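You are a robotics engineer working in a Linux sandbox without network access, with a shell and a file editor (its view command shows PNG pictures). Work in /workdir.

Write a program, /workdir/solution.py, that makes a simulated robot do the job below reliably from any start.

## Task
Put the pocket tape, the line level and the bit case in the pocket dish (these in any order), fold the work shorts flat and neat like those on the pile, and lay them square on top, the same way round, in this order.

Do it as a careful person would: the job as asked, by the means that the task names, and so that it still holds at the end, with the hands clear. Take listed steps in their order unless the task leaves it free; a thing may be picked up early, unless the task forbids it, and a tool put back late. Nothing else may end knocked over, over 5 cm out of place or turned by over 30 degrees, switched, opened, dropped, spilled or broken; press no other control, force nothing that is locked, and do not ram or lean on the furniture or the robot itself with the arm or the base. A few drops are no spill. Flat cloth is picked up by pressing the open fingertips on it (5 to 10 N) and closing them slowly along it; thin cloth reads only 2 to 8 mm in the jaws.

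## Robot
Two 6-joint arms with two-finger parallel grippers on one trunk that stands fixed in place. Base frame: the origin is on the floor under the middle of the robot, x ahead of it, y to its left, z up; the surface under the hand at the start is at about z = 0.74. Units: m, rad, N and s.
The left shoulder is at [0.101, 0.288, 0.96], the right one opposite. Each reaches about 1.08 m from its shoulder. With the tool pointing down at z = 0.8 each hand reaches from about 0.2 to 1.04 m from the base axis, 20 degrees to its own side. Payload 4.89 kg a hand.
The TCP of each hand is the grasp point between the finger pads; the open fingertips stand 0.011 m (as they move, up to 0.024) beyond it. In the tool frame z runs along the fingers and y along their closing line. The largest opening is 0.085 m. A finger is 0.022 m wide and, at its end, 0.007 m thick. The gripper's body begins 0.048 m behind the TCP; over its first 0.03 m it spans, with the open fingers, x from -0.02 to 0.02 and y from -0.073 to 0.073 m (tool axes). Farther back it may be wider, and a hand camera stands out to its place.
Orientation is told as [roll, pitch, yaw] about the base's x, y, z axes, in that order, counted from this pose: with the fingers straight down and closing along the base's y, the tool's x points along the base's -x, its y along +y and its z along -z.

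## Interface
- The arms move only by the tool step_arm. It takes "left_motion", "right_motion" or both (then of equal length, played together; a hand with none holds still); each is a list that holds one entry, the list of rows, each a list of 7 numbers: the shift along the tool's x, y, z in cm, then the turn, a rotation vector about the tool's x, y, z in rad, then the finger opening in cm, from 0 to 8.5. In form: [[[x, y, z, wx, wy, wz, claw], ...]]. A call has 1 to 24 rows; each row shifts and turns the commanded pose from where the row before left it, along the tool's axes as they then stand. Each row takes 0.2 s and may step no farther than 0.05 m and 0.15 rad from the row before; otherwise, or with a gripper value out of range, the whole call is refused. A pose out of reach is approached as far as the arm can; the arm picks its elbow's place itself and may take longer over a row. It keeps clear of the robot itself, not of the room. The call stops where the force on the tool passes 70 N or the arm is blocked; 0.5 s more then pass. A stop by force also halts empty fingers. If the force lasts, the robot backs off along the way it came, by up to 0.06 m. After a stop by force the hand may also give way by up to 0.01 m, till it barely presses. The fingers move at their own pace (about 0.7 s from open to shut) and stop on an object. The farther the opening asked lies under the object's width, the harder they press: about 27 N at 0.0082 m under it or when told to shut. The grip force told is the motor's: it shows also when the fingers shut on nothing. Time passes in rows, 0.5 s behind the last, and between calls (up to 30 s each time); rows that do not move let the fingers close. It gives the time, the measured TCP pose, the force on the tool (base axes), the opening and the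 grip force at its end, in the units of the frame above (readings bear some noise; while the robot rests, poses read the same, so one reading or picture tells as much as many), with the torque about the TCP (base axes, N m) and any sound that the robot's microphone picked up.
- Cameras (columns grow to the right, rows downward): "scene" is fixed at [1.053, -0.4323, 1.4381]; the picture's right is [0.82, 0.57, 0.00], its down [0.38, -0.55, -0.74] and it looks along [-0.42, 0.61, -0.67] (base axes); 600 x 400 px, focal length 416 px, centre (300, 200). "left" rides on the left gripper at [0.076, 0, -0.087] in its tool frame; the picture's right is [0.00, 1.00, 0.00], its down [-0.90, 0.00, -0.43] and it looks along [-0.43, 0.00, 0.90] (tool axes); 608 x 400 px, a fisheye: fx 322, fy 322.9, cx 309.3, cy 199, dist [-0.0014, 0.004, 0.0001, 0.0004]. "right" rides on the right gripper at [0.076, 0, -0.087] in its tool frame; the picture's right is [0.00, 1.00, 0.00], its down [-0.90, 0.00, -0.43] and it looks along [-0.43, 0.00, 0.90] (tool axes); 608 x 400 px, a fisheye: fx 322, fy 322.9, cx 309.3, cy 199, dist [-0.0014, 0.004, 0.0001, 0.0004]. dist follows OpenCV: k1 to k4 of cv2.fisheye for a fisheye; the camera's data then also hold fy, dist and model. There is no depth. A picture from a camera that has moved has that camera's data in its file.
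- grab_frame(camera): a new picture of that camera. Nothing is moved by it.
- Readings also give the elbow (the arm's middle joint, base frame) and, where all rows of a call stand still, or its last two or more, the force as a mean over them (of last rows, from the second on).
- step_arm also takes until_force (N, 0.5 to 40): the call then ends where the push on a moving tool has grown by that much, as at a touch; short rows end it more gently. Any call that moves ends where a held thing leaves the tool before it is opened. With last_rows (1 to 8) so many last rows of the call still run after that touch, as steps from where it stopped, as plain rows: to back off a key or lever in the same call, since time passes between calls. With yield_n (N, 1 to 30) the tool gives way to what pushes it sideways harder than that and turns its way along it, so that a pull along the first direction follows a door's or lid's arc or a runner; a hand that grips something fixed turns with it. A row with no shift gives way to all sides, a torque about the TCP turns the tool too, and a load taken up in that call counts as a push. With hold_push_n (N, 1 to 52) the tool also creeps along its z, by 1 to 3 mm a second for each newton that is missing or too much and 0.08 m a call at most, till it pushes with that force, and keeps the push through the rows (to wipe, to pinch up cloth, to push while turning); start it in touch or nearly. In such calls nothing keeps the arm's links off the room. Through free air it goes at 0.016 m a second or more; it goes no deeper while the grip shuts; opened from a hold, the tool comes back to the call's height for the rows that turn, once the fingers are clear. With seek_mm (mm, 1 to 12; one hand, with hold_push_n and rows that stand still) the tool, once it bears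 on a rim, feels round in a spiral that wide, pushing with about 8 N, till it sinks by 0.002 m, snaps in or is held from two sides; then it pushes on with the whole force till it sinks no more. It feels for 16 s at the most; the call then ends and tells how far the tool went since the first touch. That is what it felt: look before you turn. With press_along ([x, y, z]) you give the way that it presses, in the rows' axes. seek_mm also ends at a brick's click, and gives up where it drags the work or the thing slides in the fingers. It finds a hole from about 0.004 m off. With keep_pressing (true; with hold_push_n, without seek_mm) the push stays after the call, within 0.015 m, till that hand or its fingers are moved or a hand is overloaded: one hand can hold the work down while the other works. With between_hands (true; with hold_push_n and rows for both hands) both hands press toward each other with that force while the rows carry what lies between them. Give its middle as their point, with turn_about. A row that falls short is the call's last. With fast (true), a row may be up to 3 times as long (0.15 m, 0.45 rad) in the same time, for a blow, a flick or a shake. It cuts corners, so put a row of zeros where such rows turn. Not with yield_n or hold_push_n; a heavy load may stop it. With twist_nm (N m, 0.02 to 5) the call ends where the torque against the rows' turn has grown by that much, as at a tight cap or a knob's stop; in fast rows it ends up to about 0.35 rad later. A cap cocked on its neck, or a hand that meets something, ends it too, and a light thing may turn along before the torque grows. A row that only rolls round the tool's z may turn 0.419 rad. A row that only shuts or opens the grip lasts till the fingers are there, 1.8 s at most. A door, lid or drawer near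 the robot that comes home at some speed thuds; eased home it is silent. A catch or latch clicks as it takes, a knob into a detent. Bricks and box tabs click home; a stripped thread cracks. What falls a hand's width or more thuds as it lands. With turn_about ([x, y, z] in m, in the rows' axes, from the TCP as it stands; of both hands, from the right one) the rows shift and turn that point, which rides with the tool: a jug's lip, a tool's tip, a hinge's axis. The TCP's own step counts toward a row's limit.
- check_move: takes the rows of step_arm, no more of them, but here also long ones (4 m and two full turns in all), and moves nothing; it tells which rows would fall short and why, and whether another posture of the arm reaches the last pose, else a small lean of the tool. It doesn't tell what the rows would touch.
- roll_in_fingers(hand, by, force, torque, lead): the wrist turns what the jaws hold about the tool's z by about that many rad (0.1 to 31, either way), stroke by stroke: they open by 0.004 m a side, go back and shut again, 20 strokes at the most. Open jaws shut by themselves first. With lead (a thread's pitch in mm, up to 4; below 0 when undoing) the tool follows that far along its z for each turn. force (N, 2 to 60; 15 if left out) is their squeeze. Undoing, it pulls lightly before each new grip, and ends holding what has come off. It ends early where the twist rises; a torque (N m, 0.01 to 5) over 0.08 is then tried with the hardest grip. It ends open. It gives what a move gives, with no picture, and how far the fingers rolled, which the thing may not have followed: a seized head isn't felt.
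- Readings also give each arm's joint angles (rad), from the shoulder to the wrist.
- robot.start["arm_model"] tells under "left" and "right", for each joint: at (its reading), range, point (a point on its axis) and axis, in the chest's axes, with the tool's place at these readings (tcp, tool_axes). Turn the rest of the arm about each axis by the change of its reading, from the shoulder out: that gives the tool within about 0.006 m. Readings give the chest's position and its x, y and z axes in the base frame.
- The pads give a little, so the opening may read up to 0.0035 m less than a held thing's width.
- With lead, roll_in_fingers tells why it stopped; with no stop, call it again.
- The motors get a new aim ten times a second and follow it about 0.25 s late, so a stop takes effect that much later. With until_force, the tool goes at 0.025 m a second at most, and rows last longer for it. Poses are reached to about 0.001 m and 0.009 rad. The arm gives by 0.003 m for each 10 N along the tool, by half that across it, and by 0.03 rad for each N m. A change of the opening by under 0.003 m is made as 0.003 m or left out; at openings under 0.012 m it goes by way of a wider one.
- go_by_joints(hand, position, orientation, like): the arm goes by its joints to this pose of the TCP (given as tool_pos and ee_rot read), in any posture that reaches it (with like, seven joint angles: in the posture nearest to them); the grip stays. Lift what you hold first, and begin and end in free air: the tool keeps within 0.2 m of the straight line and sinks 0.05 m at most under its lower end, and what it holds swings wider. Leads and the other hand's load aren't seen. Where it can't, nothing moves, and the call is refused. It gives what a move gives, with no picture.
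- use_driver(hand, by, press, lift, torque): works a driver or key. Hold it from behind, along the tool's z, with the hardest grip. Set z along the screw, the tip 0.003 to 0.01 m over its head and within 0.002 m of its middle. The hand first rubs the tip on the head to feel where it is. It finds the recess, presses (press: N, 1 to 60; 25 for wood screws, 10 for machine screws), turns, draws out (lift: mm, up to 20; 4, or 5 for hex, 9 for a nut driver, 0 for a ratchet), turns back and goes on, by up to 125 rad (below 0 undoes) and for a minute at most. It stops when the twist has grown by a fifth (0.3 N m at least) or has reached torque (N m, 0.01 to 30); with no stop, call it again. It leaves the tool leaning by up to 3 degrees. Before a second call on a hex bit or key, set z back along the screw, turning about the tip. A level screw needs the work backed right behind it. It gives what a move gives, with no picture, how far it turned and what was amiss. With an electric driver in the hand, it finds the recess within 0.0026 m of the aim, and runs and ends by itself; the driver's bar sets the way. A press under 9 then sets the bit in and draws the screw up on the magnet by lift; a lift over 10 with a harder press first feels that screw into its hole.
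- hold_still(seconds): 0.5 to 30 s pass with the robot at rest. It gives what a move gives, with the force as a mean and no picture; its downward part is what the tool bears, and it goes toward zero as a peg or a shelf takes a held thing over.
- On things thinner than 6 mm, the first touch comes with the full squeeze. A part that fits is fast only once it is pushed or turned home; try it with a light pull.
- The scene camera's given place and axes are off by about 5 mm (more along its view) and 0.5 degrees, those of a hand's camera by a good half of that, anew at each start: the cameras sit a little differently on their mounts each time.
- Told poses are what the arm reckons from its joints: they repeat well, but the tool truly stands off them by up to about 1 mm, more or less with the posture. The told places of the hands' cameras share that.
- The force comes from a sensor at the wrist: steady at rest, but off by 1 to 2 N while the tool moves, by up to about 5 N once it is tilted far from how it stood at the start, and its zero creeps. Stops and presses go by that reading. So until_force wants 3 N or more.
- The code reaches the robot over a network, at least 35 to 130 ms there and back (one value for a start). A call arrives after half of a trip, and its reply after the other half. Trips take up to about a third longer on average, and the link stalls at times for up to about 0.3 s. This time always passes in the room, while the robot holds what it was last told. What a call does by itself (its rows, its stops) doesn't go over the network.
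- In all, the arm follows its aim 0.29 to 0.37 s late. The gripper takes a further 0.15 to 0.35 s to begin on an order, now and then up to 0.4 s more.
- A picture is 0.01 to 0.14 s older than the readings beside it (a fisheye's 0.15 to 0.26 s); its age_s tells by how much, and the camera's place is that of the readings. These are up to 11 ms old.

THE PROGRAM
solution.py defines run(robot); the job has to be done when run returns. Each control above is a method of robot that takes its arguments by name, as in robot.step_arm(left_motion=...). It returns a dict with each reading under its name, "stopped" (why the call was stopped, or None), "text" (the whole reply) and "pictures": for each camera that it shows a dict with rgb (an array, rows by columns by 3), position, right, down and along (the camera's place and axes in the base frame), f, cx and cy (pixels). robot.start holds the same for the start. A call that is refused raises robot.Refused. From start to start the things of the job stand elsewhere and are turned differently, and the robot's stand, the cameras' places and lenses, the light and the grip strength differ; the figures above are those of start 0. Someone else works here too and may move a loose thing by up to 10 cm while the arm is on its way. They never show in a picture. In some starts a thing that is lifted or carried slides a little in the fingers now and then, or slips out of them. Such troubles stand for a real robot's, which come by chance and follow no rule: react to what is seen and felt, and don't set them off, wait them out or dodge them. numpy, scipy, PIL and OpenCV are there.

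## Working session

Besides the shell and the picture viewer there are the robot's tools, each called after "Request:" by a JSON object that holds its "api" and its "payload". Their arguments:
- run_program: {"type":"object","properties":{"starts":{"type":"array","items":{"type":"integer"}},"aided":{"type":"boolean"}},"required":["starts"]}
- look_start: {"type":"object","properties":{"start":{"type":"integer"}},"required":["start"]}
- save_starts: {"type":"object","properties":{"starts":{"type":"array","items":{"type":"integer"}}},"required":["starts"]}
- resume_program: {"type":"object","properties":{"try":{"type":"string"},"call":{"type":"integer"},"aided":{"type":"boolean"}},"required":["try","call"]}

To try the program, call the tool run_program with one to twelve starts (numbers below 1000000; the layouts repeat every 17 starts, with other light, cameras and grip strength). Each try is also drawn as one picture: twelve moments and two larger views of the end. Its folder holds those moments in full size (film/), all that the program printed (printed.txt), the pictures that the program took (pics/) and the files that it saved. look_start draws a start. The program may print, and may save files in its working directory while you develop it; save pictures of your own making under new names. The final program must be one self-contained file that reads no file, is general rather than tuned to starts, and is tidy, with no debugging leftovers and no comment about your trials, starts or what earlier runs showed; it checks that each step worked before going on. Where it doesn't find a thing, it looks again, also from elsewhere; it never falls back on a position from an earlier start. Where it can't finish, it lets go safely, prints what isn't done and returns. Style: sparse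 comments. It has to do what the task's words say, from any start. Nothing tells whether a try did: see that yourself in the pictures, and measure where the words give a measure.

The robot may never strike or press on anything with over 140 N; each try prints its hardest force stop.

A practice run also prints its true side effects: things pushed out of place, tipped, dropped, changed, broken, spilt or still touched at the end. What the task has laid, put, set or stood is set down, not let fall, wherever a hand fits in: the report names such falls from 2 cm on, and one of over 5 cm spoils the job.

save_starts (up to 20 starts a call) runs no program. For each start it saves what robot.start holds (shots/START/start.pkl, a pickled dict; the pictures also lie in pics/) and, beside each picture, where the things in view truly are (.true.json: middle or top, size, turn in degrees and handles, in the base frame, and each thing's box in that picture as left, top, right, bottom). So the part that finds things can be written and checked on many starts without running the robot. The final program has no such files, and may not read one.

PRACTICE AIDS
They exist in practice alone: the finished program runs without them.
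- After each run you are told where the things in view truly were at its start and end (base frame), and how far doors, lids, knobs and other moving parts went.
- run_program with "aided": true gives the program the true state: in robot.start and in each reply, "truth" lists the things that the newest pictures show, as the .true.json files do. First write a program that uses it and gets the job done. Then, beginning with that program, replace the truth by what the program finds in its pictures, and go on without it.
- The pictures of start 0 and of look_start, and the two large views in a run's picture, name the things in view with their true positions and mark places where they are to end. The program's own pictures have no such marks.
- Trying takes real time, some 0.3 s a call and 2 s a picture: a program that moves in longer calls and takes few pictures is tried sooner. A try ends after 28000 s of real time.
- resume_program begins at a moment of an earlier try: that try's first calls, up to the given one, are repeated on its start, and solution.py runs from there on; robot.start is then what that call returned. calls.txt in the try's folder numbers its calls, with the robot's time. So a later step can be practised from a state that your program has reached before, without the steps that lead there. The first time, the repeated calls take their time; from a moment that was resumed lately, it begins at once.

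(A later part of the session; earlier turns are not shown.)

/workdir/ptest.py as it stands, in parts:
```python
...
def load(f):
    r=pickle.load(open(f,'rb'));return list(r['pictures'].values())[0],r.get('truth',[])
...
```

```bash
cd /workdir && python3 - <<'E'
import pickle,glob,json,re,numpy as np
for d in sorted(glob.glob('runs/01[012]*')):
    sid=int(re.findall(r'\d+',d)[1])
    T={}
    for h in('left','right','scene'):
        for t in json.load(open(f'shots/{sid}/pics/000_{h}.true.json'))['things']:
            if 'centre' in t and t['name']!='folded shorts': T[t['name']]=t['centre']
    for f in sorted(glob.glob(d+'/c*.pkl')):
        r=pickle.load(open(f,'rb'))
        for t in r['truth']:
            n=t['name']
            if n in T and 'centre' in t and n!='work shorts':
                m=np.linalg.norm(np.subtract(t['centre'],T[n])[:2])
                if m>.003 and t['centre'][2]<.76 and abs(t['centre'][2]-T[n][2])<.002: print(d,f[-8:],n,round(m,3),r['who'])
                T[n]=t['centre']
            if 'put' in r['who'] and n in('line level','pocket tape','bit case') and t['centre'][2]>.77:
                p,R,_=r['aim']['left'];l=R.T@(t['centre']-p)*1e3
                if abs(l[0])>4 or t['tilt']>14 or not 7<l[2]<20: print('   in hand',d,n,l.round(),t['tilt'])
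E
python3 vw.py 011 fold_across "(.55,1.12,-.95,.05)" .003 .76
```

```text
   in hand runs/010_start12 line level [-5.  0. 19.] 0
   in hand runs/010_start12 pocket tape [-6. -0. 13.] 0
   in hand runs/010_start12 bit case [-5. -1. 18.] 1
   in hand runs/010_start12 bit case [-5. -1. 18.] 0
   in hand runs/010_start12 bit case [-4. -1. 18.] 2
   in hand runs/010_start2 line level [-4. -0. 21.] 2
   in hand runs/010_start2 pocket tape [-7. -1. 14.] 0
   in hand runs/010_start2 bit case [-6.  0. 17.] 10
   in hand runs/010_start4 line level [-8. -0. 19.] 0
   in hand runs/010_start4 line level [-8. -0. 19.] 0
   in hand runs/010_start4 line level [-7. -1. 19.] 2
   in hand runs/010_start4 pocket tape [-8. -0. 12.] 0
   in hand runs/012_start31 bit case [-0. -2. 22.] 8
   in hand runs/012_start33 line level [ 0. -1. 20.] 4
```

View /workdir/v/a.png

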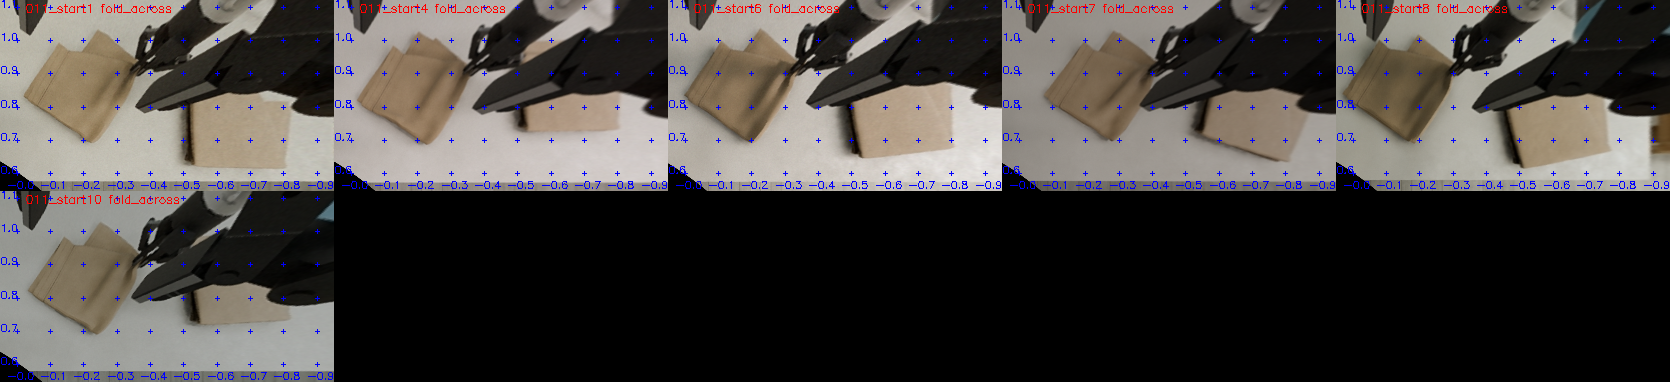

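```bash
cd /workdir && cat build.sh && cat src/1_head.py src/2_sight.py
```

```text
#!/bin/bash
cd /workdir
cat src/[1-6]_*.py > solution.py
for x in "$@"; do cat src/$x.py >> solution.py; done
python3 -c "compile(open('solution.py').read(),'s','exec')" && wc -l solution.py
"""Puts the pocket things in the dish, folds the work shorts and lays them on the pile."""
from collections import namedtuple
from itertools import product, zip_longest

import cv2
import numpy as np
from scipy.ndimage import binary_fill_holes, map_coordinates, spline_filter
from scipy.optimize import minimize
from scipy.spatial.transform import Rotation

HANDS = ('left', 'right')
TABLE = 0.74
PILE_TOP = TABLE + 0.032
DISH_FLOOR = TABLE + 0.004
WIDE = 8.5
ARM = 0.806
SEEN = 0.6
DOWN = np.diag([-1.0, 1.0, -1.0])
UP = np.array([0.0, 0.0, 1.0])


class Failed(Exception):
    """A step can't be finished."""


def vec(*values):
    return np.array(values, float)


def unit(angle):
    return np.array([np.cos(angle), np.sin(angle)])


def bearing(v):
    return np.arctan2(v[1], v[0])


def turned(points, angle):
    c, s = np.cos(angle), np.sin(angle)
    return np.asarray(points, float) @ np.array([[c, s], [-s, c]])


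def wrap(angle, period=2 * np.pi):
    return (angle + period / 2) % period - period / 2


class Place(namedtuple('Place', 'xy angle score', defaults=[1.0])):
    """Where a thing lies on the table, and how well it was seen."""

    def at(self, *local):
        return self.xy + turned(local, self.angle)

    def local(self, xy):
        return turned(xy - self.xy, -self.angle)


def box(length, width, chamfer):
    a, b, c = length / 2, width / 2, chamfer
    side = np.array([(a - c, -b), (a, c - b), (a, b - c), (a - c, b)])
    return np.vstack([side, -side])


# Outlines run counterclockwise. The shorts' x runs from the hem to the waist.
Shape = namedtuple('Shape', 'colour outline heights grain period')
SEAM = np.array([(0.188, 0.0), (0.178, 0.011), (0.16, 0.018), (0.0, 0.034), (0.0, 0.316), (0.168, 0.3),
                 (0.188, 0.283), (0.23, 0.28), (0.28, 0.269), (0.33, 0.251), (0.38, 0.229), (0.437, 0.197),
                 (0.478, 0.197)])
STACK = np.array([(-0.134, 0.156), (-0.136, -0.118), (-0.104, -0.135), (0.046, -0.151), (0.06, -0.135),
                  (0.06, -0.059), (0.093, -0.044), (0.131, -0.044), (0.134, 0.156)])
OPEN = Shape('cloth', np.vstack([SEAM * (1, -1), SEAM[:0:-1]]), (0.004, 0.008), 0.008, 2 * np.pi)
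HALF = Shape('cloth', np.vstack([SEAM * (1, -1), (0.478, 0.0)]), (0.006, 0.018), 0.008, 2 * np.pi)
FOLDED = Shape('cloth', STACK, (0.008, 0.024), 0.008, 2 * np.pi)
PILE = Shape('cloth', STACK, (0.008, 0.028), 0.008, 2 * np.pi)
DISH = Shape('red', box(0.17, 0.12, 0.008), (0.002, 0.03), 0.004, np.pi)

# Each thing has its slot along the dish and its turn there. The level goes in first, across the middle.
Item = namedtuple('Item', 'shape length width slot turn')
ITEMS = {
    'line level': Item(Shape('orange', box(0.075, 0.016, 0.001), (0.002, 0.018), 0.003, np.pi),
                       0.075, 0.016, 0.0, np.pi / 2),
    'pocket tape': Item(Shape('yellow', box(0.051, 0.048, 0.009), (0.004, 0.022), 0.003, np.pi / 2),
                        0.051, 0.051, -0.045, 0.0),
    'bit case': Item(Shape('blue', box(0.052, 0.03, 0.001), (0.002, 0.018), 0.003, np.pi),
                     0.052, 0.03, 0.045, 0.0),
}

# Hue range in degrees, and the least saturations to try, with the table taken as white.
COLOURS = {'cloth': (22, 52, (0.12, 0.08)), 'yellow': (33, 62, (0.3, 0.18)), 'orange': (14, 31, (0.3,)),
           'red': (-15, 14, (0.3,)), 'blue': (-170, -120, (0.17,))}


def rim(outline, spacing):
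    """Evenly spaced points on an outline, and their outward normals."""
    sides = np.roll(outline, -1, 0) - outline
    lengths = np.linalg.norm(sides, axis=1)
    ends = np.cumsum(lengths)
    way = np.arange(spacing / 2, ends[-1], spacing)
    k = np.searchsorted(ends, way)
    along = sides[k] / lengths[k, None]
    return outline[k] + along * (way - ends[k] + lengths[k])[:, None], along[:, ::-1] * (1, -1)


def grid(middle, radius, cell):
    steps = np.arange(-round(radius / cell), round(radius / cell) + 1) * cell
    return np.stack(np.meshgrid(steps, steps, indexing='ij'), -1) + middle


def sample(camera, image, points):
    """The image's values where the camera sees this 2D array of points; 0 outside of it."""
    ray = points - camera['position']
    x, y = ray @ camera['right'], ray @ camera['down']
    r = np.hypot(x, y) + 1e-9
    t = np.arctan2(r, ray @ camera['along'])
    scale = t * np.polyval([*camera['dist'][::-1], 1], t * t) / r
    u, v = camera['cx'] + camera['f'] * scale * x, camera['cy'] + camera['fy'] * scale * y
    return cv2.remap(image.astype(np.float32), u.astype(np.float32), v.astype(np.float32), cv2.INTER_LINEAR)


def level(xy, z):
    return np.concatenate([xy, np.full(np.shape(xy)[:-1] + (1,), z)], -1)


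def mount_error(camera, tcp, axes):
    """How far the wide open fingertips appear from their true place, in tool axes; None if the two disagree."""
    shade = np.log(cv2.GaussianBlur(camera['rgb'].max(2).astype(np.float32), (0, 0), 1) + 20)
    shifts = grid((0, 0), 0.008, 0.0002)
    found = []
    for side in (-1, 1):
        edge = [(vec(x, side * 0.0425), vec(0, side)) for x in np.linspace(-0.006, 0.006, 5)]
        edge += [(vec(0.0085, side * y), vec(-1, 0)) for y in np.linspace(0.044, 0.048, 5)]
        contrast = sum(sign * sample(camera, shade, tcp + level(shifts + p - sign * 0.0006 * inward, 0.011) @ axes.T)
                       for p, inward in edge for sign in (1, -1))
        found.append(shifts.reshape(-1, 2)[contrast.argmax()])
    return vec(*np.mean(found, 0), 0) if (np.abs(found[0] - found[1]) < (0.0015, 0.005)).all() else None


def match(shape, plan, places, angles):
    """Fits the outline to a plan that is +1 on the thing, -1 beside it and 0 where it can't be told."""
    cell = shape.grain / 2
    points, normals = rim(shape.outline, shape.grain)
    signs = np.repeat([1.0, -1.0], len(points))
    half = int(np.linalg.norm(points, axis=1).max() / cell) + 5
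    smooth = spline_filter(plan)

    def probes(angle, gap):
        return turned(np.vstack([points - normals * gap, points + normals * gap]), angle)

    def read(pose, gap):
        return map_coordinates(smooth, (probes(pose[2], gap) + pose[:2] - places[0, 0]).T / cell, prefilter=False)

    best = (-np.inf,)
    for angle in angles:
        kernel = np.zeros((2 * half + 1,) * 2, np.float32)
        np.add.at(kernel, tuple(np.rint(probes(angle, 3 * cell) / cell + half).astype(int).T), signs)
        _, score, _, (j, i) = cv2.minMaxLoc(cv2.matchTemplate(plan, kernel, cv2.TM_CCORR))
        best = max(best, (score, *places[i + half, j + half], angle))
    simplex = best[1:] + np.vstack([np.zeros(3), np.diag([cell, cell, 2 / half])])
    pose = minimize(lambda p: -signs @ (read(p, cell) + read(p, 2 * cell)), simplex[0], method='Nelder-Mead',
                    options={'initial_simplex': simplex, 'xatol': 1e-4, 'fatol': 0.01}).x
    values = read(pose, 3 * cell)
    return Place(pose[:2], pose[2], signs @ values / max(np.abs(values).sum(), 0.3 * len(values)))


class Sight:
    """A hand camera's picture, sorted by colour."""

    def __init__(self, camera):
        self.camera = camera
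        rgb = cv2.GaussianBlur(camera['rgb'].astype(np.float32), (0, 0), 0.8) + 1
        below = self.sample(rgb, grid(vec(*camera['position'][:2]) + (0.15, 0), 0.35, 0.01), TABLE).reshape(-1, 3)
        lightness = below.min(1)
        white = np.median(below[lightness >= np.percentile(lightness[lightness > 0], 85)], 0)
        hue, self.saturation, value = cv2.split(cv2.cvtColor(rgb / white, cv2.COLOR_RGB2HSV))
        self.hue = wrap(hue, 360)
        dark = (value < 0.33) & (self.saturation < 0.45)
        fingers = cv2.morphologyEx(dark.astype(np.uint8), cv2.MORPH_OPEN, np.ones((5, 5)))
        _, parts = cv2.connectedComponents(cv2.morphologyEx(fingers, cv2.MORPH_CLOSE, np.ones((13, 13))))
        own = np.isin(parts, parts[-1][parts[-1] > 0])
        self.hidden = cv2.dilate(own.astype(np.uint8), np.ones((9, 9))) > 0
        self.dark = value < 0.15

    def sample(self, image, xy, z):
        return sample(self.camera, image, level(xy, z))

    def mask(self, colour, least):
        low, high, _ = COLOURS[colour]
        mask = (self.hue > low) & (self.hue < high) & (self.saturation > least) & ~self.dark & ~self.hidden
        if colour == 'orange':
            between = cv2.morphologyEx(mask.astype(np.uint8), cv2.MORPH_CLOSE, np.ones((25, 25))) > 0
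            mask |= between & (self.hue > 30) & (self.hue < 90) & (self.saturation > 0.25)
        return mask if colour == 'cloth' else binary_fill_holes(mask)

    def clutter(self, xy):
        """1 where anything stands on the table, else 0."""
        coloured = (self.saturation > 0.13) & ~self.hidden
        return np.minimum(*(self.sample(coloured, xy, TABLE + height) for height in (0.002, 0.016)))

    def shadows(self, xy, z):
        """From 0 to 1, how much darker the cloth is at these places than around them."""
        shade = np.log(self.sample(self.camera['rgb'].sum(2), xy, z) + 10)
        lines = np.clip((cv2.GaussianBlur(shade, (0, 0), 3) - cv2.GaussianBlur(shade, (0, 0), 0.8)) / 0.06, 0, 1)
        return lines * cv2.dilate(self.sample(self.mask('cloth', 0.1), xy, z), np.ones((3, 3)))

    def find(self, shape, near, radius, angle=None, spread=0.25, floor=TABLE):
        """The best place for the shape within radius of near (and spread of angle)."""
        size = np.linalg.norm(shape.outline, axis=1).max()
        step = min(0.2, 2 * shape.grain / size)
        if angle is None:
            angles = np.arange(-0.5, 0.5, step / shape.period) * shape.period
        else:
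            angles = angle + np.arange(-round(spread / step), round(spread / step) + 1) * step
        places = grid(near, radius + size + 4 * shape.grain, shape.grain / 2)
        found = []
        for least in COLOURS[shape.colour][2]:
            evidence = np.where(self.mask(shape.colour, least), 1.0, np.where(self.hidden, 0.0, -1.0))
            plan = np.minimum(*(self.sample(evidence, places, floor + height) for height in shape.heights))
            found.append(match(shape, cv2.GaussianBlur(plan, (0, 0), 1.2), places, angles))
        return max(found, key=lambda place: place.score)
```

```bash
cd /workdir && cat src/3_arms.py src/4_items.py
```

```text
Pose = namedtuple('Pose', 'tcp axes claw', defaults=[None] * 3)


def tool(yaw=0.0, lean=0.0, toward=0.0):
    """Tool axes, turned by yaw, with the fingers leaning toward that bearing."""
    tilt = Rotation.from_rotvec(vec(*unit(toward - np.pi / 2), 0) * lean)
    return (tilt * Rotation.from_euler('z', yaw)).as_matrix() @ DOWN


def finger_length(claw):
    return np.interp(claw, [2, 4, 5, 6, 7, 8.5], [0.024, 0.0225, 0.021, 0.019, 0.0165, 0.011])


def touching(xy, z, axes, claw):
    """The pose that has the fingertips' lowest edge at this place."""
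    edge = -0.011 * np.clip(axes[2, 0] / 0.15, -1, 1)
    return Pose(vec(*xy, z) - axes @ (edge, 0, finger_length(claw)), axes, claw)


def view(xy, z, yaw=0.0):
    return Pose(vec(*xy, z), tool(yaw, 0.1, yaw + np.pi), WIDE)


class Rig:
    """Both arms, and the pose that each was last told."""

    def __init__(self, robot):
        self.robot, self.reading = robot, robot.start
        chest = vec(*robot.start['chest position'])
        self.shoulder = {hand: vec(*robot.start['arm_model'][hand]['point'][0][:2], 0) + chest for hand in HANDS}
        self.aim = {hand: Pose(*self.measured(hand), WIDE) for hand in HANDS}
        self.mount_errors = {hand: [] for hand in HANDS}

    def measured(self, hand):
        axes = Rotation.from_euler('xyz', self.reading[hand + '_ee_rot']).as_matrix() @ DOWN
        return vec(*self.reading[hand + '_tool_pos']), axes

    def opening(self, hand):
        return self.reading[hand + '_opening']

    def tips(self, hand):
        tcp, axes, claw = self.aim[hand]
        return tcp + axes[:, 2] * finger_length(max(claw, self.opening(hand) * 100))

    def stretch(self, hand, pose):
        """The distance that the upper arm and forearm have to span."""
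        fingers = pose.axes[:, 2]
        wrist = pose.tcp - 0.242 * fingers - self.shoulder[hand]
        far = np.hypot(*wrist[:2])
        pan = bearing(wrist) + np.arcsin(0.133 / far) * (1 if hand == 'left' else -1)
        pitch = np.arctan2(fingers[:2] @ unit(pan), -fingers[2])
        return np.hypot(np.sqrt(far ** 2 - 0.133 ** 2) - 0.1 * np.cos(pitch), wrist[2] - 0.1 * np.sin(pitch))

    def reach(self, hand, xy, z, axes, claw=0.0):
        """The pose with the fingertips at this place, leaning outward as far as the arm needs."""
        outward = bearing(xy - self.shoulder[hand][:2])
        for lean in np.arange(0, 1.2, 0.02):
            leaning = tool(0, lean, outward) @ DOWN @ axes
            pose = Pose(vec(*xy, z) - leaning[:, 2] * finger_length(claw), leaning, claw)
            if self.stretch(hand, pose) < ARM:
                return pose
        raise Failed(f'the {hand} hand does not reach that far')

    def lean_to(self, hand, xy, z, yaw, toward):
        """The most upright axes, leaning toward that bearing only, with which the hand gets there."""
        for lean in np.arange(0, 1.0, 0.02):
            if self.stretch(hand, touching(xy, z, tool(yaw, lean, toward), 0)) < ARM + 0.002:
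                return tool(yaw, lean, toward)
        raise Failed(f'the {hand} hand does not reach that far')

    def play(self, paths, **options):
        """Takes each hand through its poses, one a row. Tells whether it ended at a touch."""
        for first in range(0, max(map(len, paths.values())), 24):
            motions = {}
            for hand, path in paths.items():
                rows = []
                for pose in path[first:first + 24]:
                    tcp, axes, _ = self.aim[hand]
                    turn = Rotation.from_matrix(axes.T @ pose.axes).as_rotvec()
                    rows.append(vec(*100 * axes.T @ (pose.tcp - tcp), *turn, pose.claw).tolist())
                    self.aim[hand] = pose
                motions[hand + '_motion'] = [rows]
            self.reading = self.robot.step_arm(**motions, **options)
            short = max(self.settle(hand, bool(options)) for hand in paths)
            stopped = self.reading['stopped']
            if stopped and 'until_force' in options:
                return True
            if stopped or (short > 0.02 and not options):
                raise Failed(stopped or 'an arm fell short of its aim')
        return False

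    def settle(self, hand, by_feel):
        """Takes over the measured pose where the hand did not end at its aim, and tells how far off it was."""
        tcp, axes = self.measured(hand)
        tcp -= vec(*self.reading[hand + '_force']) * (0.00015, 0.00015, 0.0003)
        aim = self.aim[hand]
        miss = np.linalg.norm(tcp - aim.tcp)
        twist = Rotation.from_matrix(aim.axes.T @ axes).magnitude()
        self.aim[hand] = Pose(tcp if by_feel or miss > 0.003 else aim.tcp, axes if twist > 0.04 else aim.axes, aim.claw)
        return miss

    def go(self, ways, step=0.048, **options):
        """Moves the hands together, straight from pose to pose. What a pose leaves out stays as it is."""
        now = {hand: self.aim[hand] for hand in ways}
        paths = {hand: [] for hand in ways}
        for goals in zip_longest(*ways.values(), fillvalue=Pose()):
            goals = {hand: Pose(*(old if new is None else new for old, new in zip(now[hand], goal)))
                     for hand, goal in zip(ways, goals)}
            shifts = {hand: goals[hand].tcp - now[hand].tcp for hand in ways}
            turns = {hand: Rotation.from_matrix(now[hand].axes.T @ goals[hand].axes).as_rotvec() for hand in ways}
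            rows = max(max(np.linalg.norm(shifts[hand]) / step, np.linalg.norm(turns[hand]) / 0.145) for hand in ways)
            for t in np.linspace(0, 1, max(1, int(np.ceil(rows))) + 1)[1:]:
                for hand in ways:
                    axes = now[hand].axes @ Rotation.from_rotvec(turns[hand] * t).as_matrix()
                    paths[hand].append(Pose(now[hand].tcp + shifts[hand] * t, axes, goals[hand].claw))
            now = goals
        return self.play(paths, **options)

    def move(self, hand, *poses, **options):
        return self.go({hand: poses}, **options)

    def look(self, hand, *poses):
        """Goes through the poses, comes to rest and takes a picture."""
        if poses:
            self.move(hand, *poses, Pose())
        camera = dict(self.robot.grab_frame(camera=hand)['pictures'][hand])
        tcp, axes = self.measured(hand)
        error = mount_error(camera, tcp, axes) if self.opening(hand) > 0.084 else None
        if error is not None:
            self.mount_errors[hand].append(error)
        if self.mount_errors[hand]:
            camera['position'] = camera['position'] - axes @ np.median(self.mount_errors[hand], 0)
        return Sight(camera)

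    def search(self, hand, views, name, shape, near, radius, **limits):
        """Looks from one place after another until the thing is seen."""
        for pose in views:
            place = self.look(hand, pose).find(shape, near, radius, **limits)
            if place.score > SEEN:
                return place
        raise Failed(f'cannot find {name}')


ITEM_AREA = vec(0.82, 0.3), 0.3
ITEM_VIEWS = [view((0.78, 0.3), 1.1), view((0.84, 0.2), 1.03), view((0.7, 0.36), 1.05), view((0.74, 0.1), 1.1)]
GRASP, CARRY = TABLE + 0.003, TABLE + 0.047


def survey(rig):
    """A picture from above, the dish, and the things that are seen."""
    dish, places = None, {}
    for pose in ITEM_VIEWS:
        sight = rig.look('left', pose)
        seen = sight.find(DISH, *ITEM_AREA)
        dish = dish or (seen if seen.score > SEEN else None)
        for name in ITEMS.keys() - places.keys():
            seen = sight.find(ITEMS[name].shape, *ITEM_AREA)
            if seen.score > SEEN:
                places[name] = seen, sight
        if dish and len(places) == len(ITEMS):
            break
    if not dish:
        raise Failed('cannot find the pocket dish')
    return dish, places


def in_dish(item, place, dish):
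    corners = np.array([dish.local(place.at(*corner)) for corner in item.shape.outline])
    return (np.abs(corners) < DISH.outline.max(0) + 0.001).all()


def choose_grasp(item, place, sight):
    """The turn, the shift along the thing and the gap beside it that keep the fingers off its neighbours."""
    finger = np.stack(np.meshgrid(np.linspace(-0.015, 0.015, 11), np.linspace(0, 0.013, 6)), -1)
    room = max(0.0, (item.length - item.width) / 4)

    def crowding(grasp):
        turn, shift, gap = grasp
        tips = np.vstack([(finger + (shift, item.width / 2 + gap)) * (1, side) for side in (-1, 1)])
        return sight.clutter(place.xy + turned(tips, place.angle + turn)).mean() - 5 * gap + 3 * abs(shift)

    return min(product(np.arange(0, np.pi - 0.1, item.shape.period), (0, room, -room), (0.011, 0.008, 0.005)),
               key=crowding)


def over(rig, xy, z, yaw, claw):
    """The left hand's pose at a small thing. Near the wall the wrist leans away from it."""
    away = np.clip((xy[1] - 0.41) / 0.3, 0, 0.2)
    return rig.reach('left', xy, z, tool(yaw, away, np.pi / 2), claw)


def pick(rig, item, place, sight):
    """Takes the thing by its sides, and gives the hand's yaw and how far from the middle it holds it."""
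    turn, shift, gap = choose_grasp(item, place, sight)
    yaw = wrap(place.angle + turn, np.pi)
    offset = unit(place.angle + turn) @ unit(yaw) * shift
    claw = 100 * (item.width + 2 * gap)
    close = rig.look('left', over(rig, place.xy, TABLE + 0.08, yaw, WIDE)).find(item.shape, place.xy, 0.02, place.angle)
    if close.score < SEEN:
        raise Failed('it has been moved')
    yaw += close.angle - place.angle
    xy = close.xy + offset * unit(yaw)
    grip = over(rig, xy, GRASP, yaw, 100 * item.width)
    rig.move('left', Pose(grip.tcp + 0.035 * UP, grip.axes), Pose(claw=claw))
    rig.move('left', Pose(grip.tcp), step=0.005, until_force=5)
    if rig.aim['left'].tcp[2] > grip.tcp[2] + 0.006:
        raise Failed('the fingers met something')
    rig.move('left', Pose(claw=0), Pose())
    if not 0.6 * item.width < rig.opening('left') < item.width + 0.012:
        raise Failed('the fingers missed it')
    rig.move('left', Pose(grip.tcp + (CARRY - GRASP) * UP), step=0.025)
    return yaw, offset


def put(rig, item, dish, yaw, offset):
    """Sets the held thing down in its part of the dish."""
    def spot(z):
        heading = wrap(dish.angle, np.pi) + item.turn
        heading = yaw + wrap(heading - yaw, np.pi)
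        middle = dish.xy + item.slot * unit(wrap(dish.angle, np.pi))
        return over(rig, middle + offset * unit(heading), z, heading, 100 * item.width)._replace(claw=0)

    for _ in range(3):
        rig.move('left', spot(CARRY), Pose(), step=0.035)
        below = rig.look('left').find(DISH, dish.xy, 0.004, dish.angle, 0)
        if below.score > SEEN and np.linalg.norm(below.xy - dish.xy) < 0.01:
            rig.move('left', spot(DISH_FLOOR - 0.002), step=0.005, until_force=4)
            if rig.tips('left')[2] < DISH_FLOOR + 0.014:
                return
            rig.move('left', spot(CARRY))
        views = [Pose(rig.aim['left'].tcp + (-0.05, 0, 0.12))] + [pose._replace(claw=0) for pose in ITEM_VIEWS]
        dish = rig.search('left', views, 'the pocket dish', DISH, *ITEM_AREA)
    raise Failed('it does not go into the dish')


def set_free(rig, hand):
    """Sets down whatever the hand holds, opens a little and rises."""
    if rig.aim[hand].claw == 0 and rig.opening(hand) > 0.002 and rig.tips(hand)[2] > DISH_FLOOR + 0.014:
        rig.move(hand, Pose(rig.aim[hand].tcp - (rig.tips(hand)[2] - GRASP) * UP), step=0.005, until_force=4)
    rig.move(hand, Pose(claw=min(WIDE, 100 * rig.opening(hand) + 1.2)))
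    rig.move(hand, Pose(rig.aim[hand].tcp + max(0.0, TABLE + 0.08 - rig.tips(hand)[2]) * UP))


def fill_dish(rig):
    """Puts the pocket things in the dish, and gives the dish and the names of those that are not in it."""
    tries = dict.fromkeys(ITEMS, 0)
    while True:
        dish, places = survey(rig)
        missing = [name for name in ITEMS if name not in places or not in_dish(ITEMS[name], places[name][0], dish)]
        name = next((name for name in missing if name in places and tries[name] < 6), None)
        if name is None:
            return dish, missing
        tries[name] += 1
        try:
            put(rig, ITEMS[name], dish, *pick(rig, ITEMS[name], *places[name]))
        except Failed as trouble:
            print(f'Once more with the {name}: {trouble}')
        set_free(rig, 'left')
```

```bash
cd /workdir && cat src/5_cloth.py src/6_run.py src/dev.py src/dbg.py; ls . runs
```

```text
SHORTS_VIEWS = [view((0.76, -0.15), 1.17), view((0.8, -0.05), 1.08), view((0.8, -0.3), 1.1)]
PILE_VIEWS = [view((0.78, -0.67), 1.1), view((0.7, -0.75), 1.1), view((0.8, -0.52), 1.1)]
FOLD_AT = 0.21
SECOND = (7, 0.022)
AHEAD = 0.055
FOLDS = np.array([[(-0.136, -0.1), (-0.136, 0.145)], [(-0.125, 0.156), (0.07, 0.156)]])


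def pinch(rig, hand, xy, z, axes, claw, force, to=0.0, hover=0.025):
    """Presses the open fingertips on the cloth and closes them slowly along it."""
    rig.move(hand, touching(xy, z + hover, axes, claw), touching(xy, z - 0.001, axes, claw))
    openings = [*np.linspace(claw, to, int(np.ceil((claw - to) / 0.7)) + 1)[1:], to, to]
    down = {} if axes[2, 2] < -0.999 else {'press_along': (-UP @ axes).tolist()}
    rig.play({hand: [rig.aim[hand]._replace(claw=opening) for opening in openings]}, hold_push_n=force, **down)


def take(rig, hand, xy, z, axes, claw, force, least, hover=0.025):
    """Pinches until the jaws hold all the layers."""
    for more in (0, 2, 4):
        pinch(rig, hand, xy, z, axes, claw, force + more, hover=hover)
        if rig.opening(hand) >= least:
            return
        rig.move(hand, Pose(claw=claw / 2), Pose(claw=claw), touching(xy, z + hover, axes, claw))
    raise Failed('the fingers do not get hold of the cloth')


def release(rig, hands, way, stroke=0.03):
    """Opens slowly and draws the fingers out along the way, which smooths the pinched ridge."""
    ways = {}
    for hand in hands:
        tips, axes = rig.tips(hand), rig.aim[hand].axes
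        ways[hand] = [Pose(claw=1.5), Pose(claw=3)] + [
            rig.reach(hand, tips[:2] + way * stroke * part, tips[2] + rise, axes, 3)
            for part, rise in ((0.33, 0.002), (0.67, 0.004), (1, 0.008), (1, 0.06))]
    rig.go(ways)


def carry_ridge(rig, half, stations, step=0.04):
    """Takes a ridge of cloth, held at both ends, through stations (middle, height, angle, each hand's axes on it)."""
    rig.go({hand: [rig.reach(hand, middle + side * half * unit(angle), z, tool(angle) @ DOWN @ grips[hand])
                   for middle, z, angle, grips in stations]
            for hand, side in zip(HANDS, (-1, 1))}, step)


def fold_lengthwise(rig, shorts, dish):
    """Lifts the shorts by their middle line, so that the halves hang together, and drapes them over the table's edge."""
    angle, along = shorts.angle, 0.45
    while np.linalg.norm(shorts.at(along, 0) - rig.shoulder['right'][:2]) > 1.055:
        along -= 0.005
    hem, waist, half = shorts.at(0.04, 0), shorts.at(along, 0), (along - 0.04) / 2
    upright, aside = tool(angle), tool(angle, 0.6, angle - np.pi / 2)
    forward = rig.lean_to('right', waist, TABLE + 0.004, angle, angle)
    rig.go({'left': [touching(hem, TABLE + 0.18, upright, WIDE), touching(hem, TABLE + 0.08, upright, WIDE)],
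            'right': [Pose(vec(*shorts.at(0.26, -0.25), TABLE + 0.16), forward, 6)]})

    # The first stroke draws both legs together, the second takes them.
    pinch(rig, 'left', hem, TABLE + 0.004, upright, WIDE, 6, to=2)
    rig.move('left', Pose(vec(*hem, TABLE + 0.045)), Pose(claw=7), Pose())
    take(rig, 'left', hem, TABLE + 0.004, upright, 7, 8, 0.003, hover=0.015)
    rig.go({'left': [rig.reach('left', hem, TABLE + 0.03, aside)],
            'right': [Pose(vec(*shorts.at(0.33, -0.12), TABLE + 0.1))]})
    take(rig, 'right', waist, TABLE + 0.004, forward, 6, 8, 0.0055)

    laid, middle = -1.3, (hem + waist) / 2
    way = unit(laid + np.pi / 2)
    end = vec(0.865, min(middle[1] + 0.05, min(dish.at(*corner)[1] for corner in DISH.outline) - 0.26))
    start, hung = end - 0.4 * way, middle - (0.14, 0)
    low = {'left': tool(-angle) @ DOWN @ aside, 'right': tool(-angle) @ DOWN @ forward}
    rising, high = {**low, 'right': tool(0, 0.3)}, {'left': tool(), 'right': tool(0, 0.3)}
    carry_ridge(rig, half, [(middle - (0.04, 0), TABLE + 0.09, angle, low),
                            (middle - (0.08, 0), TABLE + 0.19, angle / 2 - 0.25, rising),
                            (hung, TABLE + 0.3, -0.6, rising)]
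                + [(hung + (start - hung) * t, TABLE + 0.32, -0.6 + (laid + 0.6) * t, high) for t in (0.33, 0.66, 1)])
    carry_ridge(rig, half, [(start + way * far, TABLE + height, laid, high)
                            for far, height in ((0, 0.14), (0.1, 0.14), (0.27, 0.06), (0.37, 0.017), (0.4, 0.017))])
    release(rig, HANDS, way, 0.07)
    rig.move('left', Pose(vec(0.72, 0.2, 0.95), tool(-1.2), WIDE))
    views = [view((0.76, end[1] - 0.09), 1.1), view((0.8, end[1] - 0.16), 1.05)]
    return rig.search('right', views, 'the shorts folded in half', HALF, end - 0.245 * unit(laid), 0.08, angle=laid - 0.09)


def fold_across(rig, half, pile):
    """Lifts the shorts across their middle and lays them down with the waist on top. The right hand keeps hold."""
    inner, outer, angle = half.at(FOLD_AT, -0.035), half.at(FOLD_AT, -0.255), half.angle - np.pi / 2
    axes = {'left': rig.lean_to('left', inner, TABLE + 0.008, angle, angle + np.pi),
            'right': tool(angle + np.pi, 0.5, angle + np.pi)}
    rig.go({'left': [Pose(vec(0.72, 0.15, 0.92), tool(-2), 7), touching(inner, TABLE + 0.08, axes['left'], 7)],
            'right': [Pose(vec(0.55, -0.3, 0.9), axes['right'], 7), touching(outer, TABLE + 0.08, axes['right'], 7)]})
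    for hand, xy in zip(HANDS, (inner, outer)):
        take(rig, hand, xy, TABLE + 0.008, axes[hand], 7, 10, 0.006)

    heading = HEADING
    laid, way = heading - np.pi / 2, -unit(heading)
    grip = vec(LAY_X, pile.xy[1] + LAY_Y)
    end = grip - 0.11 * unit(laid)
    start, hung = end - 0.27 * way, vec(0.76, inner[1] + 0.03)
    low = {'left': tool(), 'right': tool(np.pi, 0.5, np.pi)}
    high = {'left': tool(0, 0.2), 'right': tool(np.pi)}
    carry_ridge(rig, 0.11, [((inner + outer) / 2, TABLE + 0.07, angle, low), (hung, TABLE + 0.18, angle + 0.4, low),
                            (hung, TABLE + 0.28, angle + 0.9, low)]
                + [(hung + (start - hung) * t, TABLE + 0.29, angle + 0.9 + (laid - angle - 0.9) * t, high)
                   for t in (0.33, 0.66, 1)])
    carry_ridge(rig, 0.11, [(start + way * 0.27 * t, TABLE + 0.29 - 0.265 * min(1, t / 0.87), laid, high)
                            for t in np.linspace(0, 1, 7)[1:]], 0.035)
    release(rig, ['left'], way)
    expected = grip - turned(CORNER, heading)
    sight = rig.look('left', Pose(vec(0.66, 0.0, 0.95), tool(-0.6), WIDE), Pose(vec(0.7, -0.06, 1.08), tool(-0.6, 0.1, -0.6)))
    sight.find(FOLDED, expected, 0.05, heading)
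    return Place(expected, heading)


HEADING, LAY_X, LAY_Y = 0.95, 0.9, 0.33
CORNER = vec(-0.102, -0.0865)
MIDDLE = vec(-0.018, 0.022)


def towing_path(start, goal, grip, count):
    """Places through which the shorts slide from start to goal when pulled at grip, and how far the way bends."""
    arm = MIDDLE - grip
    pivot = MIDDLE + arm * 0.009 / (arm @ arm)
    way = goal.at(*pivot) - start.at(*pivot)
    t = (np.arange(count) + 0.5) / count

    def headings(bend, t):
        return start.angle + wrap(goal.angle - start.angle) * t + bend * np.sin(np.pi * t)

    def steps(bend):
        return -unit(headings(bend, t) + bearing(arm)).T

    bend = min(np.arange(-1.2, 1.2, 0.005), key=lambda b: abs(wrap(bearing(steps(b).sum(0)) - bearing(way))))
    track = start.at(*pivot) + np.cumsum(steps(bend), 0) * np.linalg.norm(way) / np.linalg.norm(steps(bend).sum(0))
    return [Place(xy - turned(pivot, angle), angle) for xy, angle in zip(track, headings(bend, t + 0.5 / count))], bend


def tow(rig, path, grip, height, yaw):
    """Pulls the shorts along the path, sets the held edge down on the pile and lets go."""
    heights = np.minimum(height, PILE_TOP + 0.021 + 0.009 * np.arange(len(path))[::-1])
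    rig.move('right', *(rig.reach('right', place.at(*grip), z, tool(min(place.angle + yaw, 2.6)))
                        for place, z in zip(path, heights)), step=0.035)
    release(rig, ['right'], -unit(path[-1].angle))


def find_on_pile(sight, bare, guess):
    """The shorts' place on the pile and their two folds, from the edges that the bare pile did not show."""
    places = grid(guess.xy, 0.32, 0.002)
    before = cv2.dilate(bare.shadows(places, PILE_TOP + 0.012), np.ones((5, 5)))
    lines = np.clip(sight.shadows(places, PILE_TOP + 0.012) - 0.8 * before, 0, 1)

    def strength(ends, plan):
        points = ends[..., :1, :] + np.linspace(0, 1, 40)[:, None] * np.diff(ends, axis=-2)
        return map_coordinates(plan, np.moveaxis(points - places[0, 0], -1, 0) / 0.002, order=1).mean(-1)

    shifts = grid(guess.xy, 0.045, 0.005).reshape(-1, 1, 1, 2)
    rough = np.concatenate([turned(FOLDS, guess.angle + turn) + shifts for turn in np.arange(-0.3, 0.31, 0.03)])
    rough = rough[np.sqrt(strength(rough, cv2.GaussianBlur(lines, (0, 0), 2.5))).sum(-1).argmax()]
    folds = []
    for ends in rough:
        tries = ends + grid((0, 0), 0.015, 0.001).reshape(-1, 2, 1) * unit(bearing(ends[1] - ends[0]) + np.pi / 2)
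        folds.append(tries[strength(tries, lines).argmax()])
    folds = np.array(folds)
    (a, b), (c, d) = folds
    angle = bearing(turned(b - a, -np.pi / 2) + d - c)
    corner = a + (b - a) * np.linalg.solve(np.c_[b - a, c - d], c - a)[0]
    return Place(corner - turned((FOLDS[0, 0, 0], FOLDS[1, 0, 1]), angle), angle, strength(folds, lines).min()), folds


def lay_on_pile(rig, folded, pile, bare, above):
    goal = Place(pile.at(AHEAD, 0), pile.angle)
    path, _ = towing_path(folded, goal, CORNER, 14)
    tow(rig, [folded] + path, CORNER, TABLE + 0.065, np.pi / 2)
    for _ in range(2):
        shorts, edges = find_on_pile(rig.look('right', Pose(rig.aim['right'].tcp + 0.05 * UP), above), bare, goal)
        print(pile.local(shorts.xy).round(3), round(shorts.angle - pile.angle, 3), round(shorts.score, 2), pile.local(edges).round(3).tolist())
        if _: return
        claw, inset = SECOND
        fold = shorts.local(edges[0])
        grips = [vec(np.interp(y, *fold.T[::-1]) + inset, y) for y in np.arange(-0.085, 0.115, 0.01)]
        grip = min(grips, key=lambda g: abs(towing_path(shorts, pile, g, 4)[1]))
        path, bend = towing_path(shorts, pile, grip, 4)
        print('grip', grip.round(3), round(bend, 2))
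        axes = tool(shorts.angle + np.pi / 2)
        take(rig, 'right', shorts.at(*grip), PILE_TOP + 0.017, axes, claw, 8, 0.005, hover=0.05)
        tow(rig, [shorts] + path, grip, PILE_TOP + 0.028, np.pi / 2)
        goal = pile


def run(robot):
    rig = Rig(robot)
    tcp = rig.aim['left'].tcp
    rig.move('left', Pose(vec(max(tcp[0], 0.35), min(tcp[1], 0.33), tcp[2])))
    dish, missing = fill_dish(rig)
    print('missing', missing)


STARTS={0: [0.6207, -0.1125, 1.003], 1: [0.5535, -0.0879, 1.063], 2: [0.5427, -0.1396, 1.0581], 3: [0.5559, -0.072, 1.0467], 4: [0.5798, -0.1825, 1.0523], 5: [0.5769, -0.1675, 1.0774], 6: [0.5548, -0.0822, 1.0051], 7: [0.6248, -0.1624, 1.0106], 8: [0.5597, -0.0344, 1.0411], 9: [0.5439, -0.1354, 1.0801], 10: [0.6124, -0.1851, 0.9992], 11: [0.538, -0.1576, 1.0026], 12: [0.625, -0.1224, 1.0605], 13: [0.6671, -0.1818, 1.0077], 14: [0.5437, -0.1366, 1.0286], 15: [0.5453, -0.1312, 0.9735], 16: [0.5595, -0.0357, 1.0602]}
def _main(robot):
    sid=[k for k,v in STARTS.items() if np.allclose(robot.start['right_tool_pos'],v,atol=2e-3)][0]
    if sid%2: globals()['SECOND']=(5,.014)
    rig=Rig(robot)
    tcp = rig.aim['left'].tcp
    rig.move('left', Pose(vec(max(tcp[0], 0.35), min(tcp[1], 0.33), tcp[2])))
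    dish=rig.search('left',ITEM_VIEWS,'dish',DISH,*ITEM_AREA)
    pile=rig.search('right',PILE_VIEWS,'pile',PILE,vec(.8,-.67),.25)
    above=rig.reach('right',pile.xy-(.01,0),1.09,tool(0,.1,np.pi),WIDE);bare=rig.look('right',above);pile=bare.find(PILE,pile.xy,.03,pile.angle)
    shorts=rig.search('right',SHORTS_VIEWS,'shorts',OPEN,vec(.66,-.15),.2,angle=0,spread=.6)
    half=fold_lengthwise(rig,shorts,dish)
    folded=fold_across(rig,half,pile)
    lay_on_pile(rig,folded,pile,bare,above)


import pickle as _pk, inspect as _in
_run=run;_find=Sight.find;_look=Rig.look;_play=Rig.play
_S={'n':0,'t':None,'log':open('log.txt','w')}
def _log(*a): print(*a,file=_S['log'],flush=True)
def _who(): return '<'.join(f.function for f in _in.stack()[2:7] if f.function not in('go','move','run','look','play','_look2','_play2','<module>'))
class _Robot:
    def __init__(s,r): s.r=r;s.start=dict(r.start);s.Refused=r.Refused
    def __getattr__(s,k):
        def f(**a):
            o=getattr(s.r,k)(**a);_S['n']+=1;_S['t']=o.get('truth',_S['t']);return o
        return f
def _find2(self,shape,*a,**k):
    p=_find(self,shape,*a,**k)
    nm=[n for n,v in globals().items() if v is shape]+[shape.colour]
    _log('    find',nm[0],p.xy.round(4),round(p.angle,3),round(p.score,2));return p
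def _look2(self,hand,*a):
    s=_look(self,hand,*a);w=_who()
    _pk.dump({'pictures':{hand:s.camera},'truth':_S['t'] or [],'who':w,'aim':{h:tuple(v) for h,v in self.aim.items()}},open(f"c{_S['n']:03d}.pkl",'wb'))
    _log(_S['n'],'look',hand,w);return s
def _play2(self,paths,**o):
    try: return _play(self,paths,**o)
    finally:
        r=self.reading
        _log(_S['n'],r['time_s'],_who().split('<')[0],*[f"{h[0]}{np.round(r[h+'_tool_pos'],3).tolist()} F{r[h+'_force'][2]} op{r[h+'_opening']*1000:.1f}" for h in paths],r['stopped'] or '')
Sight.find=_find2;Rig.look=_look2;Rig.play=_play2
def run(robot):
    r=_Robot(robot)
    r.start.setdefault('arm_model',{'left':{'point':[[.06,.42,0]]},'right':{'point':[[.06,-.42,0]]}})
    (globals().get('_main') or _run)(r)
.:
build.sh
cmp.py
cstat.py
dry.py
dry2.py
etest.py
etest2.py
etest3.py
exp1.py
exp2.py
exp3.py
exp4.py
fit.py
fit2.py
ftest.py
ftest2.py
ftest3.py
geo.py
itest.py
kin.py
lib0.py
lib1.py
mont.py
pics
ptest.py
runs
shots
show.py
solution.py
src
start0
t1.py
v
vw.py

runs:
002_start1
003_start1
004_start0
004_start2
004_start3
004_start4
004_start5
004_start6
004_start7
004_start8
006_start1
006_start10
006_start26
006_start6
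006_start7
006_start8
007_start1
007_start10
007_start26
007_start6
007_start7
007_start8
008_start1
008_start10
008_start26
008_start6
008_start7
008_start8
009_start1
009_start10
009_start26
009_start6
009_start7
009_start8
010_start11
010_start12
010_start2
010_start4
010_start7
010_start9
011_start1
011_start10
011_start4
011_start6
011_start7
011_start8
012_start17
012_start18
012_start20
012_start21
012_start22
012_start23
012_start25
012_start27
012_start30
012_start31
012_start32
012_start33
```

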